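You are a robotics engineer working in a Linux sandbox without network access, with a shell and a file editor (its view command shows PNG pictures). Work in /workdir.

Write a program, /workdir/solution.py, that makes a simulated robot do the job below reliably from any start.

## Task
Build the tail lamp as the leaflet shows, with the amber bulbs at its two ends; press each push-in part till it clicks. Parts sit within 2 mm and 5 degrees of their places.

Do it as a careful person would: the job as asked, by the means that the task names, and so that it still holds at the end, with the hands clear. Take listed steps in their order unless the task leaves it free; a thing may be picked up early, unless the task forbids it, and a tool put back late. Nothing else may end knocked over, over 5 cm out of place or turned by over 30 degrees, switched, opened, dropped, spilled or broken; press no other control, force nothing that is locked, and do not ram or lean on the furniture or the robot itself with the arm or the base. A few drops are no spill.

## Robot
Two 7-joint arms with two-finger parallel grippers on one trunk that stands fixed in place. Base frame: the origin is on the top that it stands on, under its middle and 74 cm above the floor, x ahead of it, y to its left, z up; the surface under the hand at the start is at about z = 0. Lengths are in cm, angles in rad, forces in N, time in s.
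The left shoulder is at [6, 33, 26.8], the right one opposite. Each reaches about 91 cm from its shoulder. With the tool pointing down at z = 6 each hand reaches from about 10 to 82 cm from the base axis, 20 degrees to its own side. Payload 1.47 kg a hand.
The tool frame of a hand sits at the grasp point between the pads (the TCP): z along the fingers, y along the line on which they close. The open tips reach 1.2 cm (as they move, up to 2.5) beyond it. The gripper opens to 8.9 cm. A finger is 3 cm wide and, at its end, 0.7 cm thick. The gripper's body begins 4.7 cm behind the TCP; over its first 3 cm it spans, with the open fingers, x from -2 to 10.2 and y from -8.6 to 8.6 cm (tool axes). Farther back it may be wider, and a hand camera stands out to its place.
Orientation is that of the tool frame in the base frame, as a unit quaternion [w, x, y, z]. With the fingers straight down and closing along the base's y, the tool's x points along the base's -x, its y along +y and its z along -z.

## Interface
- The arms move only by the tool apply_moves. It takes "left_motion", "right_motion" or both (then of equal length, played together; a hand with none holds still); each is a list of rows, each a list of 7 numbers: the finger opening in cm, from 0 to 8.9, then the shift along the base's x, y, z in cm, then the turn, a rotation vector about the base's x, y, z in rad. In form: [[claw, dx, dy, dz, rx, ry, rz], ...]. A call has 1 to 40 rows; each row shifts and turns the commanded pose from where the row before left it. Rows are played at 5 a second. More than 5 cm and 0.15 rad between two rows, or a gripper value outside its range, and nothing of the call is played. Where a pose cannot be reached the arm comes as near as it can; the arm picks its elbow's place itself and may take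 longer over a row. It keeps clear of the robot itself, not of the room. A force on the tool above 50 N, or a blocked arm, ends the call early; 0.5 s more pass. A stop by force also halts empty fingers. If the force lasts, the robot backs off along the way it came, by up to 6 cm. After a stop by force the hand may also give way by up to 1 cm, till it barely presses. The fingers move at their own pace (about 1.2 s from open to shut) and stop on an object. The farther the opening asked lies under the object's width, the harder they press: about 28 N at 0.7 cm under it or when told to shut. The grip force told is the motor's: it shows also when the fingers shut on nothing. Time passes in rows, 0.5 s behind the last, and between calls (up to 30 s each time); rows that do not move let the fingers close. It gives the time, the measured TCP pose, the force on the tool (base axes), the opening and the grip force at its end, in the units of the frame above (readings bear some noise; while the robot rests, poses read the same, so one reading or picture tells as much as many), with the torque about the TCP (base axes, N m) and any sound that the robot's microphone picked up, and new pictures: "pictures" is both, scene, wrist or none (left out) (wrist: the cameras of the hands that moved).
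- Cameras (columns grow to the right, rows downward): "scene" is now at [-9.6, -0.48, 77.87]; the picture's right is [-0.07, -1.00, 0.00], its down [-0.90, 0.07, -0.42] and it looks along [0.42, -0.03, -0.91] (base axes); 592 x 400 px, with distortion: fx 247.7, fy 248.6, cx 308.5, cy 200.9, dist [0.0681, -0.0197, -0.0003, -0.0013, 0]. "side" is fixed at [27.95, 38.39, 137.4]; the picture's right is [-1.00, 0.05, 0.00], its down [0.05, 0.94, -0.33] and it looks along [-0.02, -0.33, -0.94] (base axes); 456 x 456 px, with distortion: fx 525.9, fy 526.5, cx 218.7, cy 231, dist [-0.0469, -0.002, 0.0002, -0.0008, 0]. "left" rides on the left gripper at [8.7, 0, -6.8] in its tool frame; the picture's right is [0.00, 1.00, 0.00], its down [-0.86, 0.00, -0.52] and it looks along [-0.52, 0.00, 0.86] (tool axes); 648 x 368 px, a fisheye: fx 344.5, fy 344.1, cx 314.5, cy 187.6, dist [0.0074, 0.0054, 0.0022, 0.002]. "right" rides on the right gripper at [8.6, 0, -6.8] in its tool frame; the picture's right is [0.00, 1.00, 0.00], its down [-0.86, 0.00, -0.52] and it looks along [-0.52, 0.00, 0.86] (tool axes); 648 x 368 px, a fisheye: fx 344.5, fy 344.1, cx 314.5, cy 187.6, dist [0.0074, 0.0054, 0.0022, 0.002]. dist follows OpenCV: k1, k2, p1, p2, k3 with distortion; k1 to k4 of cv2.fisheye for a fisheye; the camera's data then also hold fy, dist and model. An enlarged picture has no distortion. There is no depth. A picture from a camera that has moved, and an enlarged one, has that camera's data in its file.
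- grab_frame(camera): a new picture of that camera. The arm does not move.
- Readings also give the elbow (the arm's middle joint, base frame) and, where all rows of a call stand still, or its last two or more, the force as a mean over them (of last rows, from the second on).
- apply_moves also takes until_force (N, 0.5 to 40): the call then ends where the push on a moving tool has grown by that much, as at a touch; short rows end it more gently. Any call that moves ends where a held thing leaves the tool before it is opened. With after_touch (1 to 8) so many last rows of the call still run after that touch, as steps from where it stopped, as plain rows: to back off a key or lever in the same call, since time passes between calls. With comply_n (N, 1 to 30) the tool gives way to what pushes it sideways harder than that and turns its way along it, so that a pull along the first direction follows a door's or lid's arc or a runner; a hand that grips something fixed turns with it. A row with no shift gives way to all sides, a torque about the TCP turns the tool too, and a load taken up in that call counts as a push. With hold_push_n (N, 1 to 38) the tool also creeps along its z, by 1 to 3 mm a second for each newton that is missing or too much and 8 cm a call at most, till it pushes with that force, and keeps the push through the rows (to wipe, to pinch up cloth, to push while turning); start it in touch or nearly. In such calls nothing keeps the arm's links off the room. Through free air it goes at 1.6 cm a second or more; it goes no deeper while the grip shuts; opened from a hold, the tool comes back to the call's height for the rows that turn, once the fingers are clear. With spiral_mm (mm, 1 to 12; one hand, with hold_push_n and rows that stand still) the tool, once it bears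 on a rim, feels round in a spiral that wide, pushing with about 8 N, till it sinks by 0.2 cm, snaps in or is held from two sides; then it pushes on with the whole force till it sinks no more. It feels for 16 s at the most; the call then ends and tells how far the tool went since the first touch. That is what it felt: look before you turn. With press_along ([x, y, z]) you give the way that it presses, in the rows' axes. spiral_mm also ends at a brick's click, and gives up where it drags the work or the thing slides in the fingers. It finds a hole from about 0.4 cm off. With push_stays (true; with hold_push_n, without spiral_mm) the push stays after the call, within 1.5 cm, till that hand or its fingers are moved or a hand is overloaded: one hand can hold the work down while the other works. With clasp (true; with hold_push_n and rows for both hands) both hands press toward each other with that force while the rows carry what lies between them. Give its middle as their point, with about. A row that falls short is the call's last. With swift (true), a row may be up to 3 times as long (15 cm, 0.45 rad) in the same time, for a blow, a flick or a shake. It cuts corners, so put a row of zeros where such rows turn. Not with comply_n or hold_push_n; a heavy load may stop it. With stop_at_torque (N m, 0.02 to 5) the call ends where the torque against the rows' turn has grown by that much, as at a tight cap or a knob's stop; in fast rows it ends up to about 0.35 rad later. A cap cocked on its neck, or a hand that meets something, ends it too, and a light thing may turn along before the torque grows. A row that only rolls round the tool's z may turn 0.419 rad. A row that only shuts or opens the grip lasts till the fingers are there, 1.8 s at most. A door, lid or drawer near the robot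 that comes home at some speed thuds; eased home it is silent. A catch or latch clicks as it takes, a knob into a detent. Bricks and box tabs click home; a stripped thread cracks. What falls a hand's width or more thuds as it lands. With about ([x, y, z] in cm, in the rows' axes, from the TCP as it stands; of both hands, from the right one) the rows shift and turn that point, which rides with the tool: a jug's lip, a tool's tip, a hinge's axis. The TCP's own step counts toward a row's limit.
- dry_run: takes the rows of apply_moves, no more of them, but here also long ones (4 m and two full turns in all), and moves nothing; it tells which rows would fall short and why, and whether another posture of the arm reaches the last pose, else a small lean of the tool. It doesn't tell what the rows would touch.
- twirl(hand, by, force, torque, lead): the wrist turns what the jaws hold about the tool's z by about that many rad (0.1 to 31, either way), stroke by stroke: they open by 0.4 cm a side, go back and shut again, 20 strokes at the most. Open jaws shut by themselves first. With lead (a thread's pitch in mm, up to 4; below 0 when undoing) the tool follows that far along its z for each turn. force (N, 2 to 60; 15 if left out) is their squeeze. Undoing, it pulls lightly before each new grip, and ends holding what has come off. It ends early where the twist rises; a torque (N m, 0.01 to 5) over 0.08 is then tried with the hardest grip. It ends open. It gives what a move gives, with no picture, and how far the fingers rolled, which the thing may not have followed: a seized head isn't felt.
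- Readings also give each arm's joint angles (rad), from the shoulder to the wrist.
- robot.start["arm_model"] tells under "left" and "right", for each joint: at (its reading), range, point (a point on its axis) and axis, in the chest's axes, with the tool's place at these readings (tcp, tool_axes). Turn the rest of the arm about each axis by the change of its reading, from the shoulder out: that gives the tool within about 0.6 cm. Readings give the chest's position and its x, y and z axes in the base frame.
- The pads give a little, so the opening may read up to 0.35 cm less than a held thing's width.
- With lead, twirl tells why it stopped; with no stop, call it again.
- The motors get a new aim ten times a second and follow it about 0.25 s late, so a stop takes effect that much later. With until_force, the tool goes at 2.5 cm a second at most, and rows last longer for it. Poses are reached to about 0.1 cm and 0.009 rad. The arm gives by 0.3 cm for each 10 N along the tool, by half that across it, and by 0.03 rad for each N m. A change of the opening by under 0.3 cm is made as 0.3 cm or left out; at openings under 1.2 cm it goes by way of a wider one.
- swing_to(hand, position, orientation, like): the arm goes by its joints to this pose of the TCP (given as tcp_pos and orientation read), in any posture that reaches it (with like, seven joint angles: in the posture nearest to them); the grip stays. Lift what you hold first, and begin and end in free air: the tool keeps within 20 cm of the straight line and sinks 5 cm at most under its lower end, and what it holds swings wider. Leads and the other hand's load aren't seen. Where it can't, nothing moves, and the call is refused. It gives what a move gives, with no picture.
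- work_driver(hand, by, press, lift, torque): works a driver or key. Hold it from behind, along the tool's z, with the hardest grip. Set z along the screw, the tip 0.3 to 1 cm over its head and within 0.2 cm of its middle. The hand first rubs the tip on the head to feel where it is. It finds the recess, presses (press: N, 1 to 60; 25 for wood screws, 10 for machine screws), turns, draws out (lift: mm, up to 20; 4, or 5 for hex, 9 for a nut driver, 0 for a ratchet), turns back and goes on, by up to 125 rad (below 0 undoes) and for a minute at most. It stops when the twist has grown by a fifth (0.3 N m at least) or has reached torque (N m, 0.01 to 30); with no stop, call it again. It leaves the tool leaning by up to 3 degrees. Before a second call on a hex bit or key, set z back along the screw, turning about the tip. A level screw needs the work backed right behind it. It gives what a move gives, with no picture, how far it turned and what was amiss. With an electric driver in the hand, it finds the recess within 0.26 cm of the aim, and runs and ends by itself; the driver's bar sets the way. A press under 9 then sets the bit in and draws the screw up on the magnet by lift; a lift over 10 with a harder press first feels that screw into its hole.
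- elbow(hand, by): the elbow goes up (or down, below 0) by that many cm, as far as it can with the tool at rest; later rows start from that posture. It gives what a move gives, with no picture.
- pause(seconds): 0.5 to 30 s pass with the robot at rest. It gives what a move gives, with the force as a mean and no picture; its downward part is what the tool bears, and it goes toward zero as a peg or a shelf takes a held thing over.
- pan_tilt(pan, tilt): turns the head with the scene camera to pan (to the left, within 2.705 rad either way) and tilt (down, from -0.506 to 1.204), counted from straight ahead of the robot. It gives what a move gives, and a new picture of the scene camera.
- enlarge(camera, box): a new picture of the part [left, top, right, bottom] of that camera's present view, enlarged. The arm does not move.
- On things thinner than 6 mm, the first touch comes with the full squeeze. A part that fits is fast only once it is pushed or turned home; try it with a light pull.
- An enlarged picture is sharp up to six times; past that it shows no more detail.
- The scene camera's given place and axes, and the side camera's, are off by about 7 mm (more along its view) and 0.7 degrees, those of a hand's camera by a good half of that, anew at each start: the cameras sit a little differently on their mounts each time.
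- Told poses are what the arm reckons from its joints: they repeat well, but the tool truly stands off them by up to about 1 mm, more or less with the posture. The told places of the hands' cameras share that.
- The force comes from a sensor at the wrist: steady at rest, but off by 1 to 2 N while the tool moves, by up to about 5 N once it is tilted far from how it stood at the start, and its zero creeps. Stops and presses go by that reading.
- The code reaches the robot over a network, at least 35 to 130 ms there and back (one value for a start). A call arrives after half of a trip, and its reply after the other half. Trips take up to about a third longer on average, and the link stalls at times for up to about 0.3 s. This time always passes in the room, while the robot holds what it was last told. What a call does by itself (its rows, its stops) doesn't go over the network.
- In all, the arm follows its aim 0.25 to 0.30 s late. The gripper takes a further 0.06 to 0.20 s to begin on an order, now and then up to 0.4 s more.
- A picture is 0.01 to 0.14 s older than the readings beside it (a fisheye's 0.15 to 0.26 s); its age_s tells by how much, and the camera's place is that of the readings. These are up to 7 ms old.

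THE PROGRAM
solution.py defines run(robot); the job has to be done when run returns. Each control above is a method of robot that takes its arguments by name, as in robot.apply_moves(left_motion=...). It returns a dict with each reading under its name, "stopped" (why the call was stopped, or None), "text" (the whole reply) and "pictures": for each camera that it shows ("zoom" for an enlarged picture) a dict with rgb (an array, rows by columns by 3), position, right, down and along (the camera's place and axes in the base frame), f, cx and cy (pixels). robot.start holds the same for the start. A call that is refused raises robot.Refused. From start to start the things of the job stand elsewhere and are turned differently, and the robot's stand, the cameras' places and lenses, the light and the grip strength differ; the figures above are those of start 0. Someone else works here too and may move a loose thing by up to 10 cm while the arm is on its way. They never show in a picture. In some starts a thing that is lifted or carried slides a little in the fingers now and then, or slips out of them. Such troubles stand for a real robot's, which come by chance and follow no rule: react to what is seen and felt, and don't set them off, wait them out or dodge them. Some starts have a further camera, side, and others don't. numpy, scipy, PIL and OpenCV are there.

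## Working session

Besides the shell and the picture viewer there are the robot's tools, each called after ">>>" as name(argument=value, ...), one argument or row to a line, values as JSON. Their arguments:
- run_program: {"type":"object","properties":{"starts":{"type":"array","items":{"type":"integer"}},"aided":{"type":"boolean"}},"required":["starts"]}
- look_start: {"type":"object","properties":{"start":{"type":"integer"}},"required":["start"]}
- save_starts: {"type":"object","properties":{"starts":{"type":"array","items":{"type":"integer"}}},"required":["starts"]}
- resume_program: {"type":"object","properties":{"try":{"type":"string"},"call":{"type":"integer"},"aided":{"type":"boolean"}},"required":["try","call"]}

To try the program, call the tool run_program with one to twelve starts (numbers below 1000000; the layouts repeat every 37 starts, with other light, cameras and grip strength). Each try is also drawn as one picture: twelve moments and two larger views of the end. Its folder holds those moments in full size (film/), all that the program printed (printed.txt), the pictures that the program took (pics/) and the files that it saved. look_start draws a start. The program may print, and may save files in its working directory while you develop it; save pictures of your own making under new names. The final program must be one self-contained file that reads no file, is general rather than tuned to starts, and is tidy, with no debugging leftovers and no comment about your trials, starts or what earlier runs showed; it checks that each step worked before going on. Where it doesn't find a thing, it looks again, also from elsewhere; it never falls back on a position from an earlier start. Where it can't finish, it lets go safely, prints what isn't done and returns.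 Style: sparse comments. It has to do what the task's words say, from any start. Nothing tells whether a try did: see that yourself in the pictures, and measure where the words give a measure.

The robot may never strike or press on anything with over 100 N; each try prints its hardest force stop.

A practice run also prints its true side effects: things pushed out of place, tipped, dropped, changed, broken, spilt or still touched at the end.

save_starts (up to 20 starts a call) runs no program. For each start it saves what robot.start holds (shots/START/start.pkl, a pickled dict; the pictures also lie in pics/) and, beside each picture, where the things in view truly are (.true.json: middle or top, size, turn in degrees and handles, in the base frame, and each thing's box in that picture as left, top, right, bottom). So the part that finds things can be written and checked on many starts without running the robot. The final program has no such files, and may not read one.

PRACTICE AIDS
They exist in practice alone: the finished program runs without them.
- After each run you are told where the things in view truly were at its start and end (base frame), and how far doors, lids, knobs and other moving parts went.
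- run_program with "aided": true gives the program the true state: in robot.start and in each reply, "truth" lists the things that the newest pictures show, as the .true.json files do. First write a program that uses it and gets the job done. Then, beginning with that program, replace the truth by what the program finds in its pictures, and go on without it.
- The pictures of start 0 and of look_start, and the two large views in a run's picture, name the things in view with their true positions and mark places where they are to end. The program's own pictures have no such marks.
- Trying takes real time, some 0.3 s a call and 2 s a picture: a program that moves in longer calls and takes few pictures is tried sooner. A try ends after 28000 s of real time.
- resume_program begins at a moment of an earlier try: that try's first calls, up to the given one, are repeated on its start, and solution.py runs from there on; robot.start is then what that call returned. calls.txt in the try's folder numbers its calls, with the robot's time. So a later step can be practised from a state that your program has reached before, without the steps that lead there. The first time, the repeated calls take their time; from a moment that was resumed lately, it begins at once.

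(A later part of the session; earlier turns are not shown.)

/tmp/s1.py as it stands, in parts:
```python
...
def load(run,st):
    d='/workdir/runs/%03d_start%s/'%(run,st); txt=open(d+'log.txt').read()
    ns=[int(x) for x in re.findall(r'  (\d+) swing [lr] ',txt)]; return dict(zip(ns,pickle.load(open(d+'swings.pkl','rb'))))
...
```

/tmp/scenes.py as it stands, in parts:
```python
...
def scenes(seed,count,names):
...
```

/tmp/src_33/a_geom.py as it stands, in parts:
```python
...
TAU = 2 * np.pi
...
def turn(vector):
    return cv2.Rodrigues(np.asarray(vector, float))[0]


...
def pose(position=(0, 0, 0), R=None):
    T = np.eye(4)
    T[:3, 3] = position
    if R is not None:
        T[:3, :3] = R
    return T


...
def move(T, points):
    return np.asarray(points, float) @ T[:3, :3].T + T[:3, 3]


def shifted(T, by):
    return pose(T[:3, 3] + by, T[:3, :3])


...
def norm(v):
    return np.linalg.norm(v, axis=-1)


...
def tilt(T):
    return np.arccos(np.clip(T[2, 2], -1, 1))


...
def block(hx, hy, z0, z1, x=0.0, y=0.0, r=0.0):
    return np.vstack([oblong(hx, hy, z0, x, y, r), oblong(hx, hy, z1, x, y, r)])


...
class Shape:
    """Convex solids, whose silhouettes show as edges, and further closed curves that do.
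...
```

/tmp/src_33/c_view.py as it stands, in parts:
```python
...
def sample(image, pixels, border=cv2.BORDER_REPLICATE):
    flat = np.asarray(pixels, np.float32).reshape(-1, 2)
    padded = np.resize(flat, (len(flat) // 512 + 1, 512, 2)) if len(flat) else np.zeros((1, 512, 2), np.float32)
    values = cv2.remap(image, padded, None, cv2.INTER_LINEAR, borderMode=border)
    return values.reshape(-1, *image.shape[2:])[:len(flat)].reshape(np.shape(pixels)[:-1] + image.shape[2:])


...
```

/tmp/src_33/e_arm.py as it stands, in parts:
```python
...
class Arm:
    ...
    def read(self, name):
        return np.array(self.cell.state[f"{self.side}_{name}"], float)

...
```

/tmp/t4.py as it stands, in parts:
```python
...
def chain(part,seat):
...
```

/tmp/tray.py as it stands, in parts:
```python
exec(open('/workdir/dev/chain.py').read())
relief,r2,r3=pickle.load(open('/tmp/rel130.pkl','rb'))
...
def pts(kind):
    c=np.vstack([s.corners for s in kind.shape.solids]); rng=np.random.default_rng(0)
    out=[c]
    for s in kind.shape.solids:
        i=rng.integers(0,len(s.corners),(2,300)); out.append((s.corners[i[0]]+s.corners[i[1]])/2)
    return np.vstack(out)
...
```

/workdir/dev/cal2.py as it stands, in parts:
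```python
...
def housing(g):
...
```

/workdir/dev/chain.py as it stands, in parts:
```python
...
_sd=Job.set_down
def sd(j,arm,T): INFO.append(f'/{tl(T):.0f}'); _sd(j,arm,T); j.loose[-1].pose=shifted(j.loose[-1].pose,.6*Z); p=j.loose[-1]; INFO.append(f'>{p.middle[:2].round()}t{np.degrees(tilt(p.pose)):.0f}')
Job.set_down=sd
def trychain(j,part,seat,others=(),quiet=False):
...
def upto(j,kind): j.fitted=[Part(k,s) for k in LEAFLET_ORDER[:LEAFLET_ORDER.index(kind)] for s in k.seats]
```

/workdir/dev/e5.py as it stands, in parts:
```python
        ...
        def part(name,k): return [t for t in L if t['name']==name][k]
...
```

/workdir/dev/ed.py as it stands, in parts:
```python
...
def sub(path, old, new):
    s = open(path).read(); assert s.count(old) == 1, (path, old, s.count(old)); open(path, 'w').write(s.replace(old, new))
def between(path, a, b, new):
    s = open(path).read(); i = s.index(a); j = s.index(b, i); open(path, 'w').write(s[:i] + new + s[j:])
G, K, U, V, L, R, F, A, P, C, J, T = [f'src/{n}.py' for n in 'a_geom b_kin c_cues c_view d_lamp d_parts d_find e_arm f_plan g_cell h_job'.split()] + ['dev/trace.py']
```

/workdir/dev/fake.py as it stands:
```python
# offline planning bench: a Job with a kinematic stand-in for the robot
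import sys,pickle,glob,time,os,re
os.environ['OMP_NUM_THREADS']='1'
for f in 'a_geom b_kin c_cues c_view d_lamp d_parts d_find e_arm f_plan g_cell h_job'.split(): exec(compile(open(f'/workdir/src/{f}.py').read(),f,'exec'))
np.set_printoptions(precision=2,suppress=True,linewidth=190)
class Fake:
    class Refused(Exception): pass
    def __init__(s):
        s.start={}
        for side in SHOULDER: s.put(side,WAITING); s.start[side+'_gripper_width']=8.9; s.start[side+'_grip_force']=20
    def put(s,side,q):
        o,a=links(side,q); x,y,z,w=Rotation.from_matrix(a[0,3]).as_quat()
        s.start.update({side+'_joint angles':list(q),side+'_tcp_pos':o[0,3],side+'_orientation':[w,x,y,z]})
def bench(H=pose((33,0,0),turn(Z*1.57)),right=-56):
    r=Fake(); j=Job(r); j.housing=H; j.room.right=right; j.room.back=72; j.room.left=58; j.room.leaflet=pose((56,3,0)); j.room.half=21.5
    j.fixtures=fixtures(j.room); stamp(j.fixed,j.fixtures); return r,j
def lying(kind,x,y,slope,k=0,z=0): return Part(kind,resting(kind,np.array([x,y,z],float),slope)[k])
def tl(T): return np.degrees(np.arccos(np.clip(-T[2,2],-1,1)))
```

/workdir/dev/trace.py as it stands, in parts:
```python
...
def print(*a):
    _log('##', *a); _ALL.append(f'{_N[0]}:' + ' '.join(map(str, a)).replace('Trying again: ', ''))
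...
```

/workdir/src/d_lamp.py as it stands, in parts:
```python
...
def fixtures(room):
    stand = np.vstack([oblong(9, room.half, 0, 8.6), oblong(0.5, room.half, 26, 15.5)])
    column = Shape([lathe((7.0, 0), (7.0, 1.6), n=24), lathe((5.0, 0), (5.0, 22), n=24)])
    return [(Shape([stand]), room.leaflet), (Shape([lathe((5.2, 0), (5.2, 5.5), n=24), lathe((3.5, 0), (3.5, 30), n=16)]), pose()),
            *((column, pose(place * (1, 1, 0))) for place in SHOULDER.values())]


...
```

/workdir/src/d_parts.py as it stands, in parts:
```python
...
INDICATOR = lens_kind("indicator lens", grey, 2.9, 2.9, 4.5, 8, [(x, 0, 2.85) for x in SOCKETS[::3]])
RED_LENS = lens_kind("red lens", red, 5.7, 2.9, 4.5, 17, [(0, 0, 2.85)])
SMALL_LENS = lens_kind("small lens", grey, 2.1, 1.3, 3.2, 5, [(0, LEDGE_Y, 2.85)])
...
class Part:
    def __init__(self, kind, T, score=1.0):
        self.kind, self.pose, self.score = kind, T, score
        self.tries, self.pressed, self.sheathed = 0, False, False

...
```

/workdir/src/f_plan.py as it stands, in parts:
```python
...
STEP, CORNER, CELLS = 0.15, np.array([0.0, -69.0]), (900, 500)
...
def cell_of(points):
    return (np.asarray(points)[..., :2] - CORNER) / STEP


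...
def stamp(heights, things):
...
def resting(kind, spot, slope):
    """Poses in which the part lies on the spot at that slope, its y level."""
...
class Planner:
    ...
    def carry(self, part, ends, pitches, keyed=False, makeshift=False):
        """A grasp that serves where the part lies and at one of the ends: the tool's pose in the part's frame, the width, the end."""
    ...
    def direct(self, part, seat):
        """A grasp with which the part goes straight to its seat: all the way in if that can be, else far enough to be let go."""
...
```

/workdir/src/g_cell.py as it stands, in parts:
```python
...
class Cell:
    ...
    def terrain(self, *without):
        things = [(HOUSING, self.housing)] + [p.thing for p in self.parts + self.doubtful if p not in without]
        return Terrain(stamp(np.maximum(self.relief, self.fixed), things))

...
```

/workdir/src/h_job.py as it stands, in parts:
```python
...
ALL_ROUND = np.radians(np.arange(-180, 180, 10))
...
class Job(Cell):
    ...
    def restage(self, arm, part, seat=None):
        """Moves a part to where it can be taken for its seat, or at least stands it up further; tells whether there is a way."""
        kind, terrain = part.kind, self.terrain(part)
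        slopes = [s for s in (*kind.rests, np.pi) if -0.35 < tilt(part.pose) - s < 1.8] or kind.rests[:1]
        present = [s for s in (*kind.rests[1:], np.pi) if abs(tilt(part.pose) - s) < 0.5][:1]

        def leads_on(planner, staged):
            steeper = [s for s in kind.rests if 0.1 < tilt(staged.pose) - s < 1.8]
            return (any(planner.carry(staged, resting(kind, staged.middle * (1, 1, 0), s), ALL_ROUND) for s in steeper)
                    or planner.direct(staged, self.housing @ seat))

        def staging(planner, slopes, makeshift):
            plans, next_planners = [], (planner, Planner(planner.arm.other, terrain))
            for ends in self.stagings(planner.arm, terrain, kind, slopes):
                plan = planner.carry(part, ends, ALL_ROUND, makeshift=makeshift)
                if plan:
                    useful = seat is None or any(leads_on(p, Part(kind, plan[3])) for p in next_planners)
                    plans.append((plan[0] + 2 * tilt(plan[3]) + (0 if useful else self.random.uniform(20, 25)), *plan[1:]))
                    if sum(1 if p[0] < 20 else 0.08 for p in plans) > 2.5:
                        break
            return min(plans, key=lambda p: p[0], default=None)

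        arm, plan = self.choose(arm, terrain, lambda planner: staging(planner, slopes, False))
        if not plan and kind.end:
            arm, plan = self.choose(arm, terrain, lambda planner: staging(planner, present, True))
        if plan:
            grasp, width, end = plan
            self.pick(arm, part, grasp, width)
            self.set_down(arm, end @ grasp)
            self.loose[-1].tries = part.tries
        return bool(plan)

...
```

```bash
cd /workdir; cat src/g_cell.py; cat dev/ed.py
```

```text
# ---------------------------------------------------------------- looking

ZONES = {"left": np.array([33.0, 31, 1]), "right": np.array([33.0, -29, 1])}
ELSEWHERE = [np.array([x, y, 1.0]) for y in (0, 16, -16, 44, -42) for x in (22, 46)]


def spread(side, stands, target):
    """How far apart the directions lie from which the hand's camera sees the target in these postures."""
    if len(stands) < 2:
        return 0
    origins, axes = links(side, np.array(stands))
    ways = unit(origins[:, 3] + axes[:, 3] @ CAMERA[:3, 3] - target)
    return np.linalg.svd(ways - ways.mean(0))[1][:2].sum() / 2


class Cell:
    """The robot, and what it knows of the table."""

    def __init__(self, robot):
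        self.robot, self.state = robot, robot.start
        self.room, self.random = Room(), np.random.default_rng(0)
        self.arms = {side: Arm(self, side) for side in SHOULDER}
        self.housing, self.fixtures = pose(), []
        self.loose, self.fitted, self.phantoms, self.doubtful = [], [], [], []
        self.relief, self.fixed = np.zeros(CELLS, np.float32), np.zeros(CELLS, np.float32)
        self.dropped, self.sounds = {}, []

    def call(self, name, **arguments):
        self.state = {**self.state, "heard": None, "stopped": None, **getattr(self.robot, name)(**arguments)}
        self.sounds += re.findall("snap|click|pop", str(self.state["heard"]))
        for arm in self.arms.values():
            if arm.part and (arm.width < (arm.claw + arm.span) / 2 - 0.05 or not arm.squeezing):
                kind, arm.part = arm.part.kind, None
                self.dropped[kind] = arm.tool[:3, 3] * (1, 1, 0) + Z
                raise Trouble(f"the {kind.name} slipped out", self.dropped[kind])
        return self.state

    @property
    def parts(self):
        return self.loose + [Part(p.kind, self.housing @ p.pose) for p in self.fitted]

    @property
    def floor(self):
        """The height over which the hands may travel."""
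        return 0.7 + max([6.0] + [p.top for p in self.parts])

    def skyline(self, places, sizes):
        """The height of what stands under balls of these sizes."""
        heights = np.full(places.shape[:-1], 4.3)
        for part in self.parts:
            if part.top > 4:
                near = norm((places - part.middle)[..., :2]) < sizes + part.kind.shape.radius
                heights = np.maximum(heights, near * (part.top + 0.3))
        return heights

    def terrain(self, *without):
        things = [(HOUSING, self.housing)] + [p.thing for p in self.parts + self.doubtful if p not in without]
        return Terrain(stamp(np.maximum(self.relief, self.fixed), things))

    @staticmethod
    def use(arm):
        arm.other.park()
        return arm

    def picture(self, arm, target, radius):
        lens = self.robot.start["pictures"][arm.side]
        seen = move(inv(arm.tool @ CAMERA @ arm.mount), target)
        size = np.array(lens["rgb"].shape[1::-1])
        half = np.clip(lens["f"] * radius / norm(seen), size[1] / 12, size[1] / 2)
        middle = np.array([lens["cx"], lens["cy"]]) + lens["f"] * np.arctan2(norm(seen[:2]), seen[2]) * unit(seen[:2])
        middle = np.clip(middle, half, size - half)
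        picture = self.call("enlarge", camera=arm.side, box=np.r_[middle - half, middle + half].tolist())["pictures"]["zoom"]
        arm.offset = arm.offset + picture["position"] - (arm.tool @ CAMERA)[:3, 3]
        fingers = (finger_shape(arm.width), arm.tool)
        return View(picture, arm.mount, arm.white).without([fingers], 0.1 if arm.mount[0, 3] else 0.8).without(self.fixtures, 0.3)

    def arms_for(self, place, side="left"):
        """Both arms, the one on that side of the table first."""
        arm = self.arms[side if abs(place[1]) < 12 else "left" if place[1] > 0 else "right"]
        return arm, arm.other

    def look_round(self, arms, target, distance, count, radius, slant=0.0, without=()):
        """Pictures of a place from several sides, and which of these arms took them."""
        terrain, options = self.terrain(*without), []
        for arm in arms:
            options.append((arm, Planner(arm, terrain).viewpoints(target, distance, count, slant=slant)))
            if spread(arm.side, options[-1][1], target) > 0.42:
                break
        arm, stands = max(options, key=lambda o: spread(o[0].side, o[1], target))
        self.use(arm).rise()
        if not arm.part:
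            arm.grip(OPEN)
        views = []
        for q in stands:
            try:
                arm.swing(q)
            except NoWay:
                continue
            self.call("pause", seconds=0.5)
            views.append(self.picture(arm, target, radius))
        if len(views) < 2:
            raise Trouble("there is no good view of a place")
        return arm, views

    def get_bearings(self):
        """Finds the room and the housing from the head, then sets each hand's camera right against the housing."""
        for arm in sorted(self.arms.values(), key=lambda a: -a.tool[1, 3] * SHOULDER[a.side][1]):
            arm.park()
        lens = self.robot.start["pictures"]["scene"]
        middle = View(lens).project(np.array([36.0, 0, 0]))
        size = np.array(lens["rgb"].shape[1::-1])
        boxes = (np.r_[0, 0, size], np.r_[middle - 0.22 * size, middle + 0.22 * size].clip(0, np.r_[size, size]))
        pictures = [self.call("enlarge", camera="scene", box=box.tolist())["pictures"]["zoom"] for box in boxes]
        whole, near = (View(picture, white=balance([View(pictures[1])])) for picture in pictures)
        measure_room(self.room, whole, near)
        rough = self.housing = spot_housing(near, (33, 0), (17, 17), np.arange(0, TAU, 0.04))
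        if rough is None:
            raise Trouble("the housing is not in sight")
        for arm in (self.arms["right"], self.arms["left"]):
            arm.mount, arm.white = np.eye(4), np.zeros(3)
            _, views = self.look_round([arm], move(self.housing, 3 * Z), 29, 4, 99)
            found = calibrate(views, self.housing, arm.width)
            if found is None:
                raise Trouble("the housing is not where it was")
            arm.white, (arm.mount, self.housing) = balance(views), found
        dx, dy = self.housing[:2, 3] - rough[:2, 3]
        self.room.right, self.room.back = self.room.right + dy, self.room.back + dx
        self.room.leaflet = shifted(self.room.leaflet, (dx - 0.3, dy, 0))
        self.fixtures = fixtures(self.room)
        stamp(self.fixed, self.fixtures)

    def missing(self, kind):
        return len(kind.seats) - sum(p.kind is kind for p in self.parts) - sum(a.part.kind is kind for a in self.arms.values() if a.part)

    def free_places(self, places, kind, known):
        room = self.room
        return [p for p in places if room.gap(p + Z, 0) > 0.5 and gap_to_robot(p, 0.2) > 0 and p[1] < room.left - 1
                and not any(o.kind is kind and norm(o.middle - p) < 1.5 for o in self.phantoms)
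                and not any(s.depth(move(inv(o.pose), p[None]))[0] > -0.2 for o in known for s in o.kind.shape.solids)]

    def survey(self, middle, distance, kinds=LEAFLET_ORDER, over_housing=False):
        """Looks at a stretch of the table: forgets the parts that have gone from it, and finds those that are missing."""
        _, views = self.look_round(self.arms_for(middle), middle, distance, 4, 99)
        bare = [view.without([(HOUSING, self.housing)], 0.3) for view in views]
        for part in list(self.loose):
            if sum(view.sees(view.project(part.middle)) for view in bare) > 2 and settle(bare, part.kind, part.pose, False).score < 0.25:
                self.loose.remove(part)
        half = 0.63 * distance
        for kind in PLAINEST_FIRST:
            n, seen, known = self.missing(kind), views if over_housing else bare, self.parts
            if n > 0 and kind in kinds:
                places = blobs(seen, kind, middle[:2], (half, half), n + 25, 9.0 if over_housing else 4.4)
                found = find(seen, kind, self.free_places(places, kind, known)[:n + 7], known)
                least = 0.2 + 0.05 * min(sum(part.kind is kind for part in self.phantoms), 3)
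                self.loose += [part for part in found[:n] if part.score > least]
                self.doubtful += [part for part in found[n:] if part.score > 0.22 and not over_housing]
        self.doubtful = [part for part in self.doubtful if not any(part.overlaps(other) for other in self.parts)]
        carve(self.relief, [view.without([p.thing for p in self.parts], 0.1) for view in bare], middle, half)

    def search(self, kind):
        """Looks for a part that is missing, first where it was dropped or belongs."""
        first, wanted = self.dropped.pop(kind, ZONES[kind.side]), self.missing(kind)
        places = [(first, 30), (ZONES[kind.side], 40)] + [(p, 32) for p in sorted(ELSEWHERE, key=lambda p: norm(p - first))]
        while self.missing(kind) >= max(wanted, 1):
            if not places:
                self.phantoms.clear()
                raise Trouble(f"a {kind.name} is not in sight")
            middle, distance = places.pop(0)
            self.survey(middle, distance, over_housing=norm(middle - self.housing[:3, 3]) < 26)

    def inspect(self, part):
        """Measures a part, and what stands round it, from close by."""
        kind, place = part.kind, part.middle
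        radius = kind.shape.radius + 4
        arm, views = self.look_round(self.arms_for(place, kind.side), place, 15 + radius, 3, radius, 0.4 * (kind is RELAY), [part])
        others = [p for p in self.parts if p is not part]
        found = find(views, kind, [place], [p for p in others if p.kind is kind or p in self.loose], [part.pose])
        if not found or found[0].score < 0.3:
            places = blobs(views, kind, place[:2], (5, 5), 3, place[2] + 2)
            found = sorted(found + find(views, kind, self.free_places(places, kind, others), others), key=lambda p: -p.score)
        if not found or found[0].score < 0.22:
            self.loose.remove(part)
            self.phantoms.append(part)
            raise Trouble(f"the {kind.name} is not where it was", place)
        part.pose = found[0].pose
        if kind.marks:
            stances = [part] + [settle(views, kind, part.pose @ flip) for flip in kind.flips]
            part.pose = max(stances, key=lambda stance: best_twin(views, stance)).pose
        if kind is COLLAR:  # Its head is thin, so its height has to be exact.
            lowest = move(part.pose, kind.shape.corners)[:, 2].min()
            on_plate = (np.abs(move(inv(self.housing), place)[:2]) < PLATE[:2]).all()
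            error = lowest - (lowest > 0.5) * (PLATE[2] if on_plate else TRAY_TOP)
            part.pose = shifted(part.pose, -Z * error * (abs(error) < 0.3))
            part.sheathed = tilt(part.pose) < 0.3 and agreement(views, [(COLLAR_STEM, None)], part.pose, 0.06) < 0.47
        for other in self.loose:
            if other is not part and norm(other.middle - part.middle) < radius:
                again = settle(views, other.kind, other.pose, False)
                other.pose = again.pose if again.score > 0.45 else other.pose
        self.doubtful = [p for p in self.doubtful if norm(p.middle - place) > radius + p.kind.shape.radius
                         or not p.overlaps(part) and settle(views, p.kind, p.pose, False).score > 0.4]
        things = [(HOUSING, self.housing)] + [p.thing for p in self.parts]
        carve(self.relief, [view.without(things, 0.08) for view in views], part.middle, radius)
        return arm, views

    def refind_housing(self, arm):
        _, views = self.look_round([arm], move(self.housing, 2 * Z), 36, 3, 99)
        if arm.part:
            views = [view.without([(arm.part.kind.shape, view.told @ inv(CAMERA) @ arm.part.pose)], 0.3) for view in views]
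        starts = [self.housing] + [spot_plate(view, self.housing)[1] for view in views]
        T, score = max((refit_housing(views, T, 3 * Z) for T in starts), key=lambda f: f[1])
        if score < 0.2:
            raise Trouble("the housing is not in sight")
        self.housing = flat_on_table(T)
import os; os.chdir('/workdir')
def sub(path, old, new):
    s = open(path).read(); assert s.count(old) == 1, (path, old, s.count(old)); open(path, 'w').write(s.replace(old, new))
def between(path, a, b, new):
    s = open(path).read(); i = s.index(a); j = s.index(b, i); open(path, 'w').write(s[:i] + new + s[j:])
G, K, U, V, L, R, F, A, P, C, J, T = [f'src/{n}.py' for n in 'a_geom b_kin c_cues c_view d_lamp d_parts d_find e_arm f_plan g_cell h_job'.split()] + ['dev/trace.py']
```

```bash
cd /workdir; cat src/e_arm.py
```

```text
# ---------------------------------------------------------------- moving

class Trouble(Exception):
    """A step did not go as planned; it may be tried again. Round the place, if one is given, things are not as they were seen."""

    def __init__(self, text, place=None):
        super().__init__(text)
        self.place = None if place is None else place * (1, 1, 0) + Z


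class NoWay(Trouble):
    """The arm cannot get to a posture from where it is."""


def steps(a, b, step, most):
    whole = np.r_[b[:3, 3] - a[:3, 3], rotvec(b[:3, :3] @ a[:3, :3].T)]
    n = int(np.clip(np.ceil(max(norm(whole[:3]) / step, norm(whole[3:]) / 0.1)), 1, most))
    return [whole / n] * n


class Arm:
    def __init__(self, cell, side):
        self.cell, self.side = cell, side
        self.claw = OPEN
        self.mount = np.eye(4)
        self.offset, self.told = np.zeros(3), np.eye(4)
        self.white = np.zeros(3)
        self.part, self.span = None, 0.0
        self.bent = np.zeros(3)
        self.goal, self.shunned = None, []

    def read(self, name):
        return np.array(self.cell.state[f"{self.side}_{name}"], float)

    @property
    def joints(self):
        return self.read("joint angles")

    @property
    def width(self):
        return float(self.read("gripper_width"))

    @property
    def squeezing(self):
        return self.read("grip_force") > 1.2

    @property
    def tool(self):
        w, x, y, z = self.read("orientation")
        return pose(self.read("tcp_pos") + self.offset, Rotation.from_quat([x, y, z, w]).as_matrix())

    @property
    def aim(self):
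        """The pose from which the next rows count."""
        told = shifted(self.told, self.offset)
        error = difference(told, self.tool)
        return told if norm(error[:3]) < 0.16 and norm(error[3:]) < 0.03 else self.tool

    @property
    def other(self):
        return next(arm for arm in self.cell.arms.values() if arm is not self)

    @property
    def tips(self):
        """The outermost points of the fingers and of what they hold."""
        tips = oblong(1.6, self.claw / 2 + 1.2, 2.5)
        if self.part:
            corners = self.part.kind.shape.corners
            tips = np.vstack([tips, move(self.part.pose, block(*corners.max(0)[:2], 0, corners[:, 2].max()))])
        return tips

    def above(self, T, more=0.0):
        """The pose over T at which the hand may travel."""
        return shifted(T, uphill(T[:3, 3]) * max(self.cell.floor + 0.6 + more - move(T, self.tips)[:, 2].min(), 0))

    def gaps(self, q, travel=False, beside=WAITING):
        """For each posture, its gaps to the room, the things on the table, the robot and the other arm; the fingers count only as they travel."""
        room, floor, frames, sizes = self.cell.room, self.cell.floor, links(self.side, q), BALLS[:, 5]
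        places, guards = balls(frames), balls(frames, GUARD)
        under = floor if travel else self.cell.skyline(places, sizes) * (LINK < 3)
        to_head = np.hypot(places[:, LINK < 2, 0] + 4, places[:, LINK < 2, 1]) - 14
        to_shoulder = norm(guards - SHOULDER[self.other.side] * (1, 0.85, 0.925)) - 9
        to_robot = np.minimum(gap_to_robot(guards, 0), to_shoulder) - GUARD[:, 4] - 0.6 * travel
        to_other = norm(places[:, :, None] - balls(links(self.other.side, beside))[0]) - sizes[:, None] - sizes - 2 - travel
        gaps = [room.gap(places, BALLS[:, 4]), places[..., 2] - sizes - under, to_head, to_robot, to_other.min(2)]
        if travel:
            tips = balls(frames, np.insert(self.tips, 0, 3, axis=1))
            gaps += [room.gap(tips, 1.0), gap_to_robot(tips, 0), tips[..., 2] - floor]
        return np.stack([gap.min(1) for gap in gaps], 1)

    def strain(self, q, margin):
        """How awkward each posture is: near a joint's end, elbow low, wrist twisted, or near something."""
        ends = np.minimum(q - LOWEST, HIGHEST - q)
        elbow = links(self.side, q)[0][:, 1, 2]
        twisted = np.maximum(np.abs(q[:, [0, 2, 4]]) - 1.0, 0).sum(1)
        gap = np.minimum(self.gaps(q).min(1), 3)
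        barred = (gap < margin) | (ends.min(1) < 0.04 * margin)
        return 8 * np.maximum(0.3 - ends, 0).sum(1) + 0.15 * np.maximum(45 - elbow, 0) + twisted + 0.5 * (3 - gap) + 99 * barred

    def posture(self, *poses, margin=0.0):
        """The best posture at the first pose from which the arm can slide on through the others, and its cost."""
        q = postures(self.side, poses[0])
        if not len(q):
            return None, np.inf
        cost, before = self.strain(q, margin), q
        for T in poses[1:]:
            after = postures(self.side, T)
            if not len(after):
                return None, np.inf
            steps = norm((before[:, None] - after) * (0.5, 1, 0.5, 1, 1, 1, 1))
            nearest = steps.argmin(1)
            cost = np.maximum(cost, self.strain(after, margin)[nearest]) + 8 * np.maximum(steps.min(1) - 0.35, 0)
            before = after[nearest]
        best = (cost + 0.35 * norm((q - self.joints) * (1, 1, 1, 1, 1, 1, 0.3))).argmin()
        return (q[best], cost[best]) if cost[best] < 50 else (None, np.inf)

    def leg(self, a, b, least):
        """Stops on the straight way between two postures, so close that the tool keeps near its line; None if that way is not free."""
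        t = np.linspace(0, 1, int(8 + 7 * np.abs(b - a).max()))[:, None]
        q = a + (b - a) * t
        if (self.gaps(q, True, self.other.joints) < least).any():
            return None
        tcp = links(self.side, q)[0][:, 3]
        if norm(tcp - tcp[0] - (tcp[-1] - tcp[0]) * t).max() < 16 and tcp[:, 2].min() > min(tcp[0, 2], tcp[-1, 2]) - 3.5:
            return [b]
        return [a + (b - a) * k / 3 for k in (1, 2, 3)]

    def lifted(self, q, height):
        """A posture near q with the tool at least that high."""
        for _ in range(3):
            z = links(self.side, q + np.vstack([np.zeros(7), 0.01 * np.eye(7)]))[0][:, 3, 2]
            slope = (z[1:] - z[0]) / 0.01
            q = np.clip(q + slope * max(height - z[0], 0) / (slope @ slope), LOWEST, HIGHEST - 0.06)
        return q

    def detours(self, start, goal):
        """Lists of stops between two postures: lifted, and drawn ever more toward a raised posture."""
        height = links(self.side, [start, goal])[0][:, 3, 2].min() + 5
        for pull, shares, raised in product((0, 0.1, 0.2, 0.35, 0.6, 1), ((0.5,), (0.2, 0.5, 0.8), (0, 0.5, 1)), (REACHING, WAITING)):
            yield [self.lifted(q + pull * (raised - q) * (np.arange(7) < 6), height) for q in start + np.outer(shares, goal - start)]

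    def explore(self, start, goal, least):
        """Stops of a free way, found by growing a tree of short steps from each end."""
        trees = [[start]], [[goal]]
        for k in range(1500):
            own, other = trees[k % 2], trees[1 - k % 2]
            target = self.cell.random.uniform(LOWEST + 0.06, HIGHEST - 0.06)
            path = own[norm(np.array([p[-1] for p in own]) - target).argmin()]
            q = path[-1] + (target - path[-1]) * min(self.cell.random.uniform(0.2, 1.2) / norm(target - path[-1]), 1)
            if self.leg(path[-1], q, least):
                own.append(path + [q])
                rest = other[norm(np.array([p[-1] for p in other]) - q).argmin()]
                if self.leg(q, rest[-1], least):
                    yield (own[-1] + rest[::-1])[::1 - 2 * (k % 2)][1:-1]

    def route(self, goal):
        """A free way to the goal, with as few stops as may be."""
        start = self.joints
        least = np.minimum(self.gaps([start, goal], True, self.other.joints).min(0) - 0.2, 0.3)
        for stops in chain([[]], self.detours(start, goal), self.explore(start, goal, least)):
            stops = [start, *stops, goal]
            if all(self.leg(a, b, least) for a, b in zip(stops, stops[1:])):
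                for k in range(len(stops) - 2, 0, -1):
                    if self.leg(stops[k - 1], stops[k + 1], least):
                        stops.pop(k)
                return [q for a, b in zip(stops, stops[1:]) for q in self.leg(a, b, least)]
        raise NoWay("there is no free way for the arm")

    def swing(self, q):
        """Goes to a posture. A stretch that the robot refuses is halved, and a short one is done in rows."""
        if q is None:
            raise Trouble("a pose is out of reach")
        stops, refusals = self.route(q), 0
        while stops:
            origins, axes = links(self.side, stops[0])
            T = pose(origins[0, 3], axes[0, 3])
            x, y, z, w = Rotation.from_matrix(T[:3, :3]).as_quat().tolist()
            try:
                self.cell.call("swing_to", hand=self.side, position=(T[:3, 3] - self.offset).tolist(),
                               orientation=[w, x, y, z], like=stops[0].tolist())
                self.told = shifted(T, -self.offset)
            except self.cell.robot.Refused:
                refusals += 1
                if refusals > 16:
                    raise NoWay("the arm found no way") from None
                if np.abs(stops[0] - self.joints).max() > 0.3:
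                    stops.insert(0, (stops[0] + self.joints) / 2)
                    continue
                self.rows(steps(self.aim, T, 1.5, 20) + [REST])
            if self.cell.state["stopped"]:
                raise Trouble(f"the arm stopped: {self.cell.state['stopped']}")
            stops.pop(0)
            astray = norm(links(self.side, self.joints)[0] - origins).max() > 6 and (stops or self.gaps(self.joints).min() < 0)
            if astray or norm((self.tool - T)[:3, 3]) > 1.5:
                raise NoWay("the arm did not get where it should")

    def motion(self, rows):
        return {f"{self.side}_motion": [[float(self.claw), *map(float, row)] for row in rows]}

    def rows(self, rows, **options):
        aim, whole = self.aim, np.sum(rows, axis=0)
        self.told = pose(aim[:3, 3] + whole[:3] - self.offset, turn(whole[3:]) @ aim[:3, :3])
        return self.cell.call("apply_moves", **self.motion(rows), **options)

    def hover(self, T, way=Z, slow=0.0):
        """Goes to the height for travel over the way to T."""
        self.goal = T
        self.rise()
        choices = (self.posture(self.above(shifted(T, way * slow), more), T)[0] for more in (0, 1.5, 3))
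        self.swing(next((q for q in choices if q is not None), None))

    def descend(self, T, slow, way=Z, pace=0.15):
        """Comes down to T, over the last stretch slowly and against that way; tells how far short of T it met something."""
        start = shifted(T, way * slow)
        over = shifted(start, uphill(start[:3, 3]) * max(self.aim[2, 3] - start[2, 3], 0))
        rows = steps(self.aim, over, 0.5, 3) + steps(over, start, 0.5, 15) + [REST] + steps(start, T, pace, 20) + [REST]
        coarse = steps(self.aim, over, 1, 1) + steps(over, start, 1, 6) + steps(start, T, 1, 1)
        if "meet the robot" in self.cell.robot.dry_run(**self.motion(coarse))["text"]:
            raise Trouble("the hand would meet the robot")
        stopped = self.rows(rows, until_force=3.5)["stopped"]
        short = (self.tool - T)[:3, 3]
        if not stopped and norm(short) > 0.35:
            raise Trouble("the arm falls short")
        if short @ way > slow + 0.3:
            raise Trouble("the hand met something on its way down", T[:3, 3])
        return short @ way if stopped else 0.0

    def push(self, force, **options):
        """Presses downward, and tells whether it kept that up. The arm stays bent by the push till it rises."""
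        stages = (0.55 * force, force) if force > 25 else (force,)
        stopped = any(self.rows([REST] * 7, hold_push_n=stage, press_along=[0, 0, -1], **options)["stopped"] for stage in stages)
        inward = unit((SHOULDER[self.side] - self.tool[:3, 3]) * (1, 1, 0))
        self.bent = np.zeros(3) if stopped else -0.048 * force * Z + 0.024 * max(force - 5, 0) * inward * ("comply_n" in options)
        return not stopped

    def grip(self, opening):
        if abs(opening - self.claw) > 0.05:
            self.claw = float(np.clip(opening, 0, OPEN))
            self.rows([REST] * 2)

    def release(self, by=0.6):
        part, self.part = self.part, None
        self.grip(self.span + by)
        return Part(part.kind, self.tool @ part.pose)

    def rise(self):
        height = self.above(self.aim)[2, 3] - self.aim[2, 3]
        if height > 0.3:
            up, bent, self.bent = uphill(self.aim[:3, 3]), self.bent, np.zeros(3)
            slow = [np.r_[0.25 * up - bent * (k == 0), 0, 0, 0] for k in range(4)]
            self.rows(slow + steps(pose(), pose(up * max(height - 1, 0)), 1.5, 30) + [REST])

    def park(self):
        if np.abs(self.joints - WAITING)[:6].max() > 0.15:
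            self.rise()
            self.swing(np.r_[WAITING[:6], np.clip(self.joints[6], -2.5, 2.5)])
```

```bash
cd /workdir; cat > /tmp/e.py <<'E'
exec(open('/workdir/dev/ed.py').read())
sub(R,"self.tries, self.pressed, self.sheathed = 0, False, False","self.tries, self.earlier, self.pressed, self.sheathed = 0, [], False, False")
between(J,"        def leads_on(planner, staged):","        def staging(planner","""        def leads_on(planner, end):
            if any(norm((end - T)[:2, 3]) < 3 and end[:3, 2] @ T[:3, 2] > 0.9 for T in earlier):
                return False
            staged = Part(kind, shifted(end, -Z * move(end, kind.shape.corners)[:, 2].min()))
            steeper = [s for s in kind.rests if 0.1 < tilt(end) - s < 1.8]
            return (any(planner.carry(staged, resting(kind, staged.middle * (1, 1, 0), s), ALL_ROUND) for s in steeper)
                    or planner.direct(staged, self.housing @ seat))

""")
sub(J,"kind, terrain = part.kind, self.terrain(part)\n        slopes","kind, terrain, earlier = part.kind, self.terrain(part), part.earlier + [part.pose]\n        slopes")
sub(J,"leads_on(p, Part(kind, plan[3]))","leads_on(p, plan[3])")
sub(J,"self.loose[-1].tries = part.tries","self.loose[-1].tries, self.loose[-1].earlier = part.tries, earlier")
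sub('dev/chain.py',"j.loose[-1].pose=shifted(j.loose[-1].pose,.6*Z); p=j.loose[-1];","p=j.loose[-1]; p.pose=shifted(p.pose,-Z*move(p.pose,p.kind.shape.corners)[:,2].min());")
E
python /tmp/e.py
cat > /tmp/t21.py <<'E'
exec(open('/tmp/scenes.py').read())
rng=np.random.default_rng(int(sys.argv[1])); t0=time.time()
while time.time()-t0<480:
    k=[SMALL_LENS,SMALL_LENS,INDICATOR,RED_LENS][rng.integers(4)]
    r,j=bench(pose((rng.uniform(25,41),rng.uniform(-6,6),0),turn(Z*rng.uniform(-3.14,3.14))),right=rng.uniform(-58,-54)); upto(j,k)
    j.room.leaflet=pose((j.housing[0,3]+rng.uniform(19,24),3,0)); j.fixtures=fixtures(j.room); j.fixed[:]=0; stamp(j.fixed,j.fixtures)
    j.relief=np.roll(r3,int(rng.uniform(-5,3)/STEP),1).copy(); dx=rng.uniform(-5,3)
    stamp(j.relief,[(Shape([block(16,11,0,.9,36+dx,-29)]),pose())])
    R=turn(Z*rng.uniform(0,TAU))@(turn(X*TAU/4) if k is RED_LENS or rng.random()<.7 else turn(Y*TAU/4))
    x,y=rng.uniform(18,55),-rng.uniform(14,49)
    z=float(sample(j.relief,cell_of([[x,y]]))[0])
    c=(k.shape.corners-k.shape.middle)@R.T
    p=Part(k,pose(np.array([x,y,z-c[:,2].min()])-R@k.shape.middle,R)); j.loose=[]
    c=move(p.pose,pts(k))
    if (c[:,2]-sample(j.terrain().heights,cell_of(c))).min()<-.05: continue
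    trychain(j,p,k.seats[rng.integers(len(k.seats))])
E
(python /tmp/t21.py 1 > /tmp/o1.txt 2>&1 &  python /tmp/t21.py 2 > /tmp/o2.txt 2>&1; wait); cat /tmp/o1.txt /tmp/o2.txt | cut -c1-220
```

```text
Still running in the background as job /tmp/bash_jobs.1000/1944e3119c65 (pid 14856).
```

```bash
cat /tmp/o1.txt /tmp/o2.txt | cut -c1-220; cd /workdir; cat src/d_find.py
```

```text
small lens [ 45.9 -32.8   2.2] t90 y108: r60 DIRECT gap 9.0 0s
indicator lens [ 28.4 -31.    3.8] t90 y94: r60 DIRECT gap 6.7 0s
small lens [ 49.1 -31.8   2.2] t90 y123: r60 DIRECT gap 9.0 0s
indicator lens [ 21.  -43.9   2.9] t90 y-161: r20/20>[20. 13.]t90 l60 DIRECT gap 1.9 54s
red lens [ 26.  -36.4   3.8] t90 y11: side shove[-0.7  0.7] side shove[-0.7  0.7] side shove[-0.7  0.7] side shove[-0.5  0.8] side shove[-0.8  0.5] side shove[-0.5 -0.8] side shove[-0.5  0.8] gap 9.0 108s
red lens [ 52.  -42.9   2.9] t90 y152: top shove[0.3 1.2] side shove[1.6 0.4] side shove[ 0.5 -0.8] side shove[2.4 0.7] side shove[0.9 0.2] side shove[0.9 0.2] side shove[0.9 0.2] gap 9.0 128s
red lens [ 24.1 -27.1   3.8] t90 y-153: side shove[-0.8  0.5] side shove[-0.8  0.5] side shove[-0.7  0.7] side shove[ 0.2 -0.9] side shove[-0.9  0.2] side shove[ 0.  -0.9] side shove[-0.7  0.7] gap 9.0 118s
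red lens [ 32.1 -39.4   3.8] t90 y138: side shove[-0.2  0.9] side shove[0.  0.9] side shove[0.5 0.8] side shove[0.  0.9] side shove[-0.2  0.9] side shove[0.  0.9] side shove[-0.9  0. ] gap 9.0 113s
red lens [ 42.3 -33.7   3.8] t90 y9: side shove[0.2 0.9] side shove[0.7 0.7] side shove[-0.8  0.5] side shove[ 0.  -0.9] side shove[ 0.5 -0.8] side shove[0.  0.9] side shove[ 0.2 -0.9] gap 9.0 112s
small lens [ 30.8 -31.9   2.2] t90 y51: r60 DIRECT gap 7.5 0s
indicator lens [ 43.2 -43.7   2.9] t90 y73: r60 DIRECT gap 9.0 0s
indicator lens [ 43.6 -25.9   3.8] t90 y-151: l50 DIRECT gap 5.0 1s
indicator lens [ 21.7 -29.8   3.8] t90 y7: r70 DIRECT gap 5.6 0s
small lens [ 43.5 -33.4   2.2] t90 y-103: r30/60>[ 31. -13.]t0 r0 DIRECT gap 9.0 3s
small lens [ 29.2 -35.5   2.2] t90 y-14: r60/30>[33. 12.]t0 r0 DIRECT gap 6.2 3s
small lens [ 42.7 -45.6   1.3] t90 y-23: r0/0>[ 46. -11.]t90 l60 DIRECT gap 9.0 10s
red lens [ 38.7 -39.    3.8] t90 y-132: side shove[-0.7  0.7] side shove[-0.7  0.7] side shove[-0.7  0.7] side shove[-0.5  0.8] side shove[0.  0.9] side shove[0.  0.9] side shove[-0.9  0. ] gap 9.0 120s
red lens [ 27.5 -30.3   3.8] t90 y-16: side shove[-0.5 -0.8] side shove[-0.8 -0.5] side shove[-0.7 -0.7] side shove[-0.7 -0.7] side shove[-0.2  0.9] side shove[-0.5 -0.8] side shove[-0.8 -0.5] gap 9.0 121s
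indicator lens [ 39.8 -35.9   3.8] t90 y-59: r30/60>[ 24. -10.]t0 r0 DIRECT gap 8.2 6s
small lens [ 27.9 -23.1   3. ] t90 y-94: r60/30>[28.  7.]t0 r0 DIRECT gap 5.5 3s
indicator lens [ 45.3 -44.9   2.9] t90 y178: r30/60>[21. 12.]t0 r0 DIRECT gap 9.0 5s
small lens [ 44.4 -22.3   2.2] t90 y-123: r60 DIRECT gap 9.0 0s
indicator lens [ 25.  -30.6   3.8] t90 y79: r60 DIRECT gap 6.3 1s


# ---------------------------------------------------------------- finding parts

def attitudes(kind):
    """Turns that sample every way in which the kind can lie."""
    found = []
    for slope in np.radians((0, 20, 40, 60, 76, 90, 110, 135, 160, 180) if kind.round else (0, 14, 35, 62, 90)):
        n = max(1, int((20 if kind.round else 18) * np.sin(slope) ** 0.7))
        for bearing in np.arange(n) * TAU / n:
            lean = turn(slope * np.array([np.cos(bearing), np.sin(bearing), 0]))
            yaws = [0] if kind.round else np.arange(12) * TAU / 24
            found += [lean @ turn(Z * yaw) for yaw in yaws]
    return np.array(found)


def blobs(views, kind, middle, half, count, top=4.4):
    """Places at which the views agree on a patch of the kind's colour and size."""
    size = min(kind.half.mean(), 2.5)
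    step, found = max(0.2, size / 5), []
    for z in np.arange(0.5 * size, top, max(0.5, size / 2)):
        shown = []
        for view in views:
            plans = [plan_of(view, view.map(cue), middle, half, z, step) for _, cue in kind.colours]
            grid, _, seen = plans[0]
            plan, weight = np.max([p[1] for p in plans], axis=0) * seen, seen.astype(np.float32)
            inner, outer = (blur(plan, s * size / step) / (blur(weight, s * size / step) + 0.02) for s in (0.45, 1.3))
            shown.append(np.where(seen, np.sqrt(np.maximum(inner - outer, 0)), np.nan))
        score = (np.nansum(shown, 0) / (np.isfinite(shown).sum(0) + 0.7)).astype(np.float32)
        peaks = (score >= cv2.dilate(score, np.ones((5, 5)))) & (score > 0.1)
        found += zip(score[peaks], map(tuple, grid[peaks]))
    places = []
    for _, place in sorted(found, reverse=True):
        if len(places) < count and all(norm(np.subtract(place, p) * (1, 1, 0.4)) > 1.1 * size + 0.3 for p in places):
            places.append(place)
    return np.array(places).reshape(-1, 3)


def band(images):
    n = images.shape[-1]
    fine, wide = (np.exp(-0.5 * (np.subtract.outer(np.arange(n), np.arange(n)) / s) ** 2, dtype=np.float32) for s in (0.9, 3.0))
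    fine, wide = fine / fine.sum(1, keepdims=True), wide / wide.sum(1, keepdims=True)
    return fine @ images @ fine.T - wide @ images @ wide.T


def likeness(view, kind, turns, place, offsets):
    """How well the view's colours match the kind, for each turn of it and each offset of its middle from place."""
    size, slack, fill = 40, 10, 13
    zoom = fill / kind.shape.radius / view.scale(place)
    origin = view.project(place)
    ticks = (np.arange(size + 2 * slack) - (size - 1) / 2 - slack) / zoom
    pixels = origin + np.stack(np.meshgrid(ticks, ticks), -1)
    seen = view.sees(pixels).astype(np.float32)
    share = seen[20:-20, 20:-20].mean()
    if share < 0.5:
        return 0, 0
    match, energy = 0, 1e-6
    for shape, cue in kind.colours:
        patch = sample(blur(view.map(cue), 0.4 / zoom) if zoom < 0.7 else view.map(cue), pixels)
        patch = band(np.where(seen > 0, patch, np.median(patch[seen > 0]))) * seen
        masks = np.zeros((len(turns), size, size), np.uint8)
        spots = [place + np.einsum("nij,kj->nki", turns, s.corners - kind.shape.middle) for s in shape.solids]
        clouds = [(view.project(p) - origin) * zoom * 0.97 + (size - 1) / 2 for p in spots]
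        far = np.argsort([-norm(p.mean(1) - view.eye) for p in spots], axis=0)
        for n, mask in enumerate(masks):
            for k in far[:, n]:
                paint(mask, [clouds[k][n]], int(shape.solids[k].drawn))
        masks = band(masks.astype(np.float32)).reshape(len(turns), -1)
        windows = np.lib.stride_tricks.sliding_window_view(patch, (size, size)).reshape(-1, size * size)
        match, energy = match + masks @ windows.T, energy + (masks ** 2).sum(1)
    i, j = np.round((view.project(place + offsets) - origin) * zoom).astype(int).clip(-slack, slack).T + slack
    return (match / np.sqrt(energy * np.median(energy))[:, None])[:, j * (2 * slack + 1) + i], share


def guesses(views, kind, place, count):
    """The likeliest poses of a part of this kind near that place."""
    turns, r = attitudes(kind), kind.shape.radius
    steps = np.linspace(-0.54, 0.54, 13) * r
    offsets = np.stack(np.meshgrid(steps, steps, steps[::2] * 1.3), -1).reshape(-1, 3)
    found = [likeness(view, kind, turns, place, offsets) for view in views]
    if sum(share for _, share in found) < min(1.5, 0.7 * len(views)):
        return []
    score = sum(np.tanh(1.3 * s) for s, _ in found) / (sum(share for _, share in found) + 0.3)
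    bottom = (turns[:, 2] @ (kind.shape.corners - kind.shape.middle).T).min(1)[:, None] + place[2] + offsets[:, 2]
    score = score * ramp(bottom, -0.5 - 0.2 * r, -0.2) * (1 + 0.02 * turns[:, 2, 2:])
    chosen = []
    for n in np.argsort(-score.max(1)):
        if all(turns[n, :, 2] @ T[:3, 2] < 0.85 for _, T in chosen):
            chosen.append((score[n].max(), pose(place + offsets[score[n].argmax()] - turns[n] @ kind.shape.middle, turns[n])))
            if len(chosen) == count:
                break
    return [(s, T) for s, T in chosen if s > 0.75 * chosen[0][0]]


def coarseness(views, T):
    """The width of a pixel at the part, in cm."""
    return 1 / np.mean([view.scale(T[:3, 3]) for view in views])


def settle(views, kind, T, rough=True):
    """Fits a part to the views, and tells how well its outline shows there."""
    r, pixel = kind.shape.radius, coarseness(views, T)
    spin = 1e-4 if kind.round else 0.2
    if rough:
        T = fit(views, kind.colours, T, (0.3 * r,) * 3 + (0.25, 0.25, spin), (0.14 * r + 2 * pixel, 0.08 * r + 2 * pixel, 0.04 * r + 2 * pixel))
    T = fit(views, kind.looks, T, (0.2, 0.2, 0.2, 0.1, 0.1, spin / 2), (0.06 + 1.5 * pixel, 0.03 + 1.5 * pixel), swell=kind.swell)
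    sunk = ramp(move(T, kind.shape.corners)[:, 2].min(), -0.7, -0.3)
    return Part(kind, T, sunk * agreement(views, kind.looks, T, 0.04 + pixel))


def best_twin(views, part):
    """Of the poses with one outline, takes the one at which the ribs, the wedge or the blades show."""
    kind, within = part.kind, 0.02 + coarseness(views, part.pose)
    poses = [part.pose @ twin for twin in kind.twins]
    if not kind.round:
        poses = [fit(views, kind.colours, T, (0.2, 0.2, 0.2, 0.03, 0.03, 0.03), (0.3, 0.15)) for T in poses]
        poses = [fit(views, kind.colours + kind.marks, T, (0.1, 0.1, 0.1, 0.02, 0.02, 0.02), (0.15, 0.1)) for T in poses]
    scores = np.array([sum(agreement(views, [mark], T, within) for mark in kind.marks) for T in poses])
    if kind.round:
        scores = np.convolve(np.r_[scores[-1], scores, scores[0]], (0.25, 0.5, 0.25), "valid")
    else:
        scores += [0.04 * T[2, 2] for T in poses]
    part.pose = poses[scores.argmax()]
    if not kind.round:
        part.pose = fit(views, kind.looks, part.pose, (0.2, 0.2, 0.2, 0.05, 0.05, 0.05), (0.3, 0.2, 0.1, 0.06), swell=kind.swell)
    return scores.max()


def find(views, kind, places, known, hints=()):
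    """Parts of this kind at these places that are none of the known ones, the clearest first."""
    starts = [g for place in places for g in guesses(views, kind, place, 3)]
    best = max([s for s, _ in starts], default=0)
    parts = []
    for s, T in starts + [(0.95 * best, T) for T in hints]:
        if s > max(0.4 * best, 0.08) and not any(Part(kind, T).overlaps(other) for other in known):
            parts.append(settle(views, kind, T))
            parts[-1].raw = (s, parts[-1].score)
            parts[-1].score *= np.sqrt(s)
    found = []
    for part in sorted(parts, key=lambda p: -p.score):
        if not any(part.overlaps(other) for other in known + found):
            found.append(part)
    return found


def fit_marks(view, tool, part, thorough):
    """Fits a held round part together with its wedge or blades, which show how it is turned and whether it leans."""
    kind, starts = part.kind, []
    about = part.pose @ pose(Z * (kind.low + kind.top) / 2, turn(Z * Part(kind, inv(tool) @ part.pose).yaw))
    if thorough:
        leans = [about @ pose(R=turn(X * lean)) @ inv(about) @ part.pose for lean in (-0.06, 0, 0.06)]
        starts = sorted((T @ twin for T in leans for twin in kind.twins[::2]), key=lambda T: -agreement([view], kind.marks, T, 0.07))
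    spread, reaches = (0.04, 0.03, 0.04, 0.05, 0.02, 0.15), (0.12, 0.08, 0.05, 0.03)
    fits = [fit([view], kind.looks + kind.marks, T, spread, reaches, about, 0.01, 0.01) for T in [part.pose] + starts[:8]]
    scores = [sum(agreement([view], [mark], T, 0.03) for mark in kind.marks) for T in fits]
    return fits[np.argmax(scores)] if max(scores) > 0.3 else part.pose


def find_held(view, arm, thorough):
    """Fits the part that an arm holds; it can only have slid along the pads or turned between them.

    Unless thorough, the part is kept as it is where the view does not speak against that."""
    tool, part, kind = arm.tool, arm.part, arm.part.kind
    about = tool @ pose(np.clip(move(part.pose, Z * (kind.low + kind.top) / 2), (-1.2, 0, -1), (1.2, 0, fingertip(arm.span) - 0.3)))

    def attempt(step, spread, reaches):
        """The pose fitted from a start that far off, how well it shows, and how likely that makes it."""
        T = nudged(about, np.array(step, float)) @ inv(about) @ tool @ part.pose
        if len(reaches) > 3:
            T = fit([view], kind.colours, T, spread, reaches, about, 0.02, 0.03)
        T = fit([view], kind.looks, T, spread, reaches[-3:], about, 0.02, 0.03)
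        score, moved = agreement([view], kind.looks, T, 0.06), inv(about) @ T @ inv(tool @ part.pose) @ about
        return T, score, score - 0.5 * abs(moved[0, 3]) - 0.15 * abs(rotvec(moved[:3, :3])[1])

    still, slid = (0.06, 0.05, 0.08, 0.01, 0.05 if kind.round else 0.02, 0.01), (0.1, 0.05, 0.5, 0.01, 0.15, 0.01)
    T, score, _ = attempt(REST, still, (0.2, 0.1, 0.07))
    others = [attempt(REST, slid, (0.6, 0.35, 0.2, 0.1, 0.07))]
    if score < max(0.8 * part.score, 0.56):
        starts = [(x, z, 0) for x in (-0.35, 0, 0.35) for z in (-0.4, 0, 0.4, 0.8, 1.2, 1.6)]
        starts += [(0, z, pitch) for z in (0, 0.6) for pitch in (-0.35, 0.35, -0.8, 0.8)]
        others += [attempt((x, 0, z, 0, pitch, 0), slid, (0.4, 0.25, 0.12, 0.07)) for x, z, pitch in starts]
    better = max(others, key=lambda found: found[2])
    slipped = better[2] > score + 0.13
    found = Part(kind, *better[:2]) if slipped else Part(kind, T, score)
    if kind.round and kind.marks:
        T = fit_marks(view, tool, found, thorough)
        found.pose, slipped = T, slipped or abs(heading(inv(found.pose) @ T)) > 0.04
    if not thorough and not slipped:
        return part
    found.pose = inv(tool) @ found.pose
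    return found
```

```bash
cd /workdir; kill -- -$(cat /tmp/bash_jobs.1000/1944e3119c65/pid) 2>/dev/null; ls shots | tr '\n' ' '; python - <<'E'
import glob,json,collections
d=collections.defaultdict(dict)
for f in sorted(glob.glob('shots/*/pics/*.true.json')+glob.glob('shots/*/*.true.json')):
    s=int(f.split('/')[1]); t=json.load(open(f))
    things=t if isinstance(t,list) else t.get('things',t)
    for th in things:
        n=th.get('name')
        if 'lens' in n: d[s][n]=th
import itertools
print(list(d.values())[0])
for s in sorted(d):
    print(s,s%37,[(n[:9],th.get('middle',th.get('top'))[2]) for n,th in d[s].items()])
E
```

```text
0 1 10 11 12 13 14 15 16 17 18 19 2 3 4 5 6 7 8 9 {'red lens': {'name': 'red lens', 'centre': [43.6, -25.7, 3.2], 'size': [11.4, 5.8, 4.5], 'yaw': 89.0, 'tilt': 0, 'foot_top_z': [0.9, 5.4], 'box': [136, 155, 158, 190]}, 'indicator lens': {'name': 'indicator lens', 'centre': [35.0, -37.0, 3.2], 'size': [5.8, 5.8, 4.5], 'yaw': -83.0, 'tilt': 0, 'foot_top_z': [0.9, 5.4], 'box': [165, 126, 189, 153]}, 'small plate lens': {'name': 'small plate lens', 'centre': [41.7, -38.6, 2.5], 'size': [4.2, 2.6, 3.2], 'yaw': 65.0, 'tilt': 0, 'foot_top_z': [0.9, 4.1], 'box': [147, 128, 161, 147]}}Traceback (most recent call last):
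  File "<stdin>", line 12, in <module>
TypeError: 'NoneType' object is not subscriptable
```

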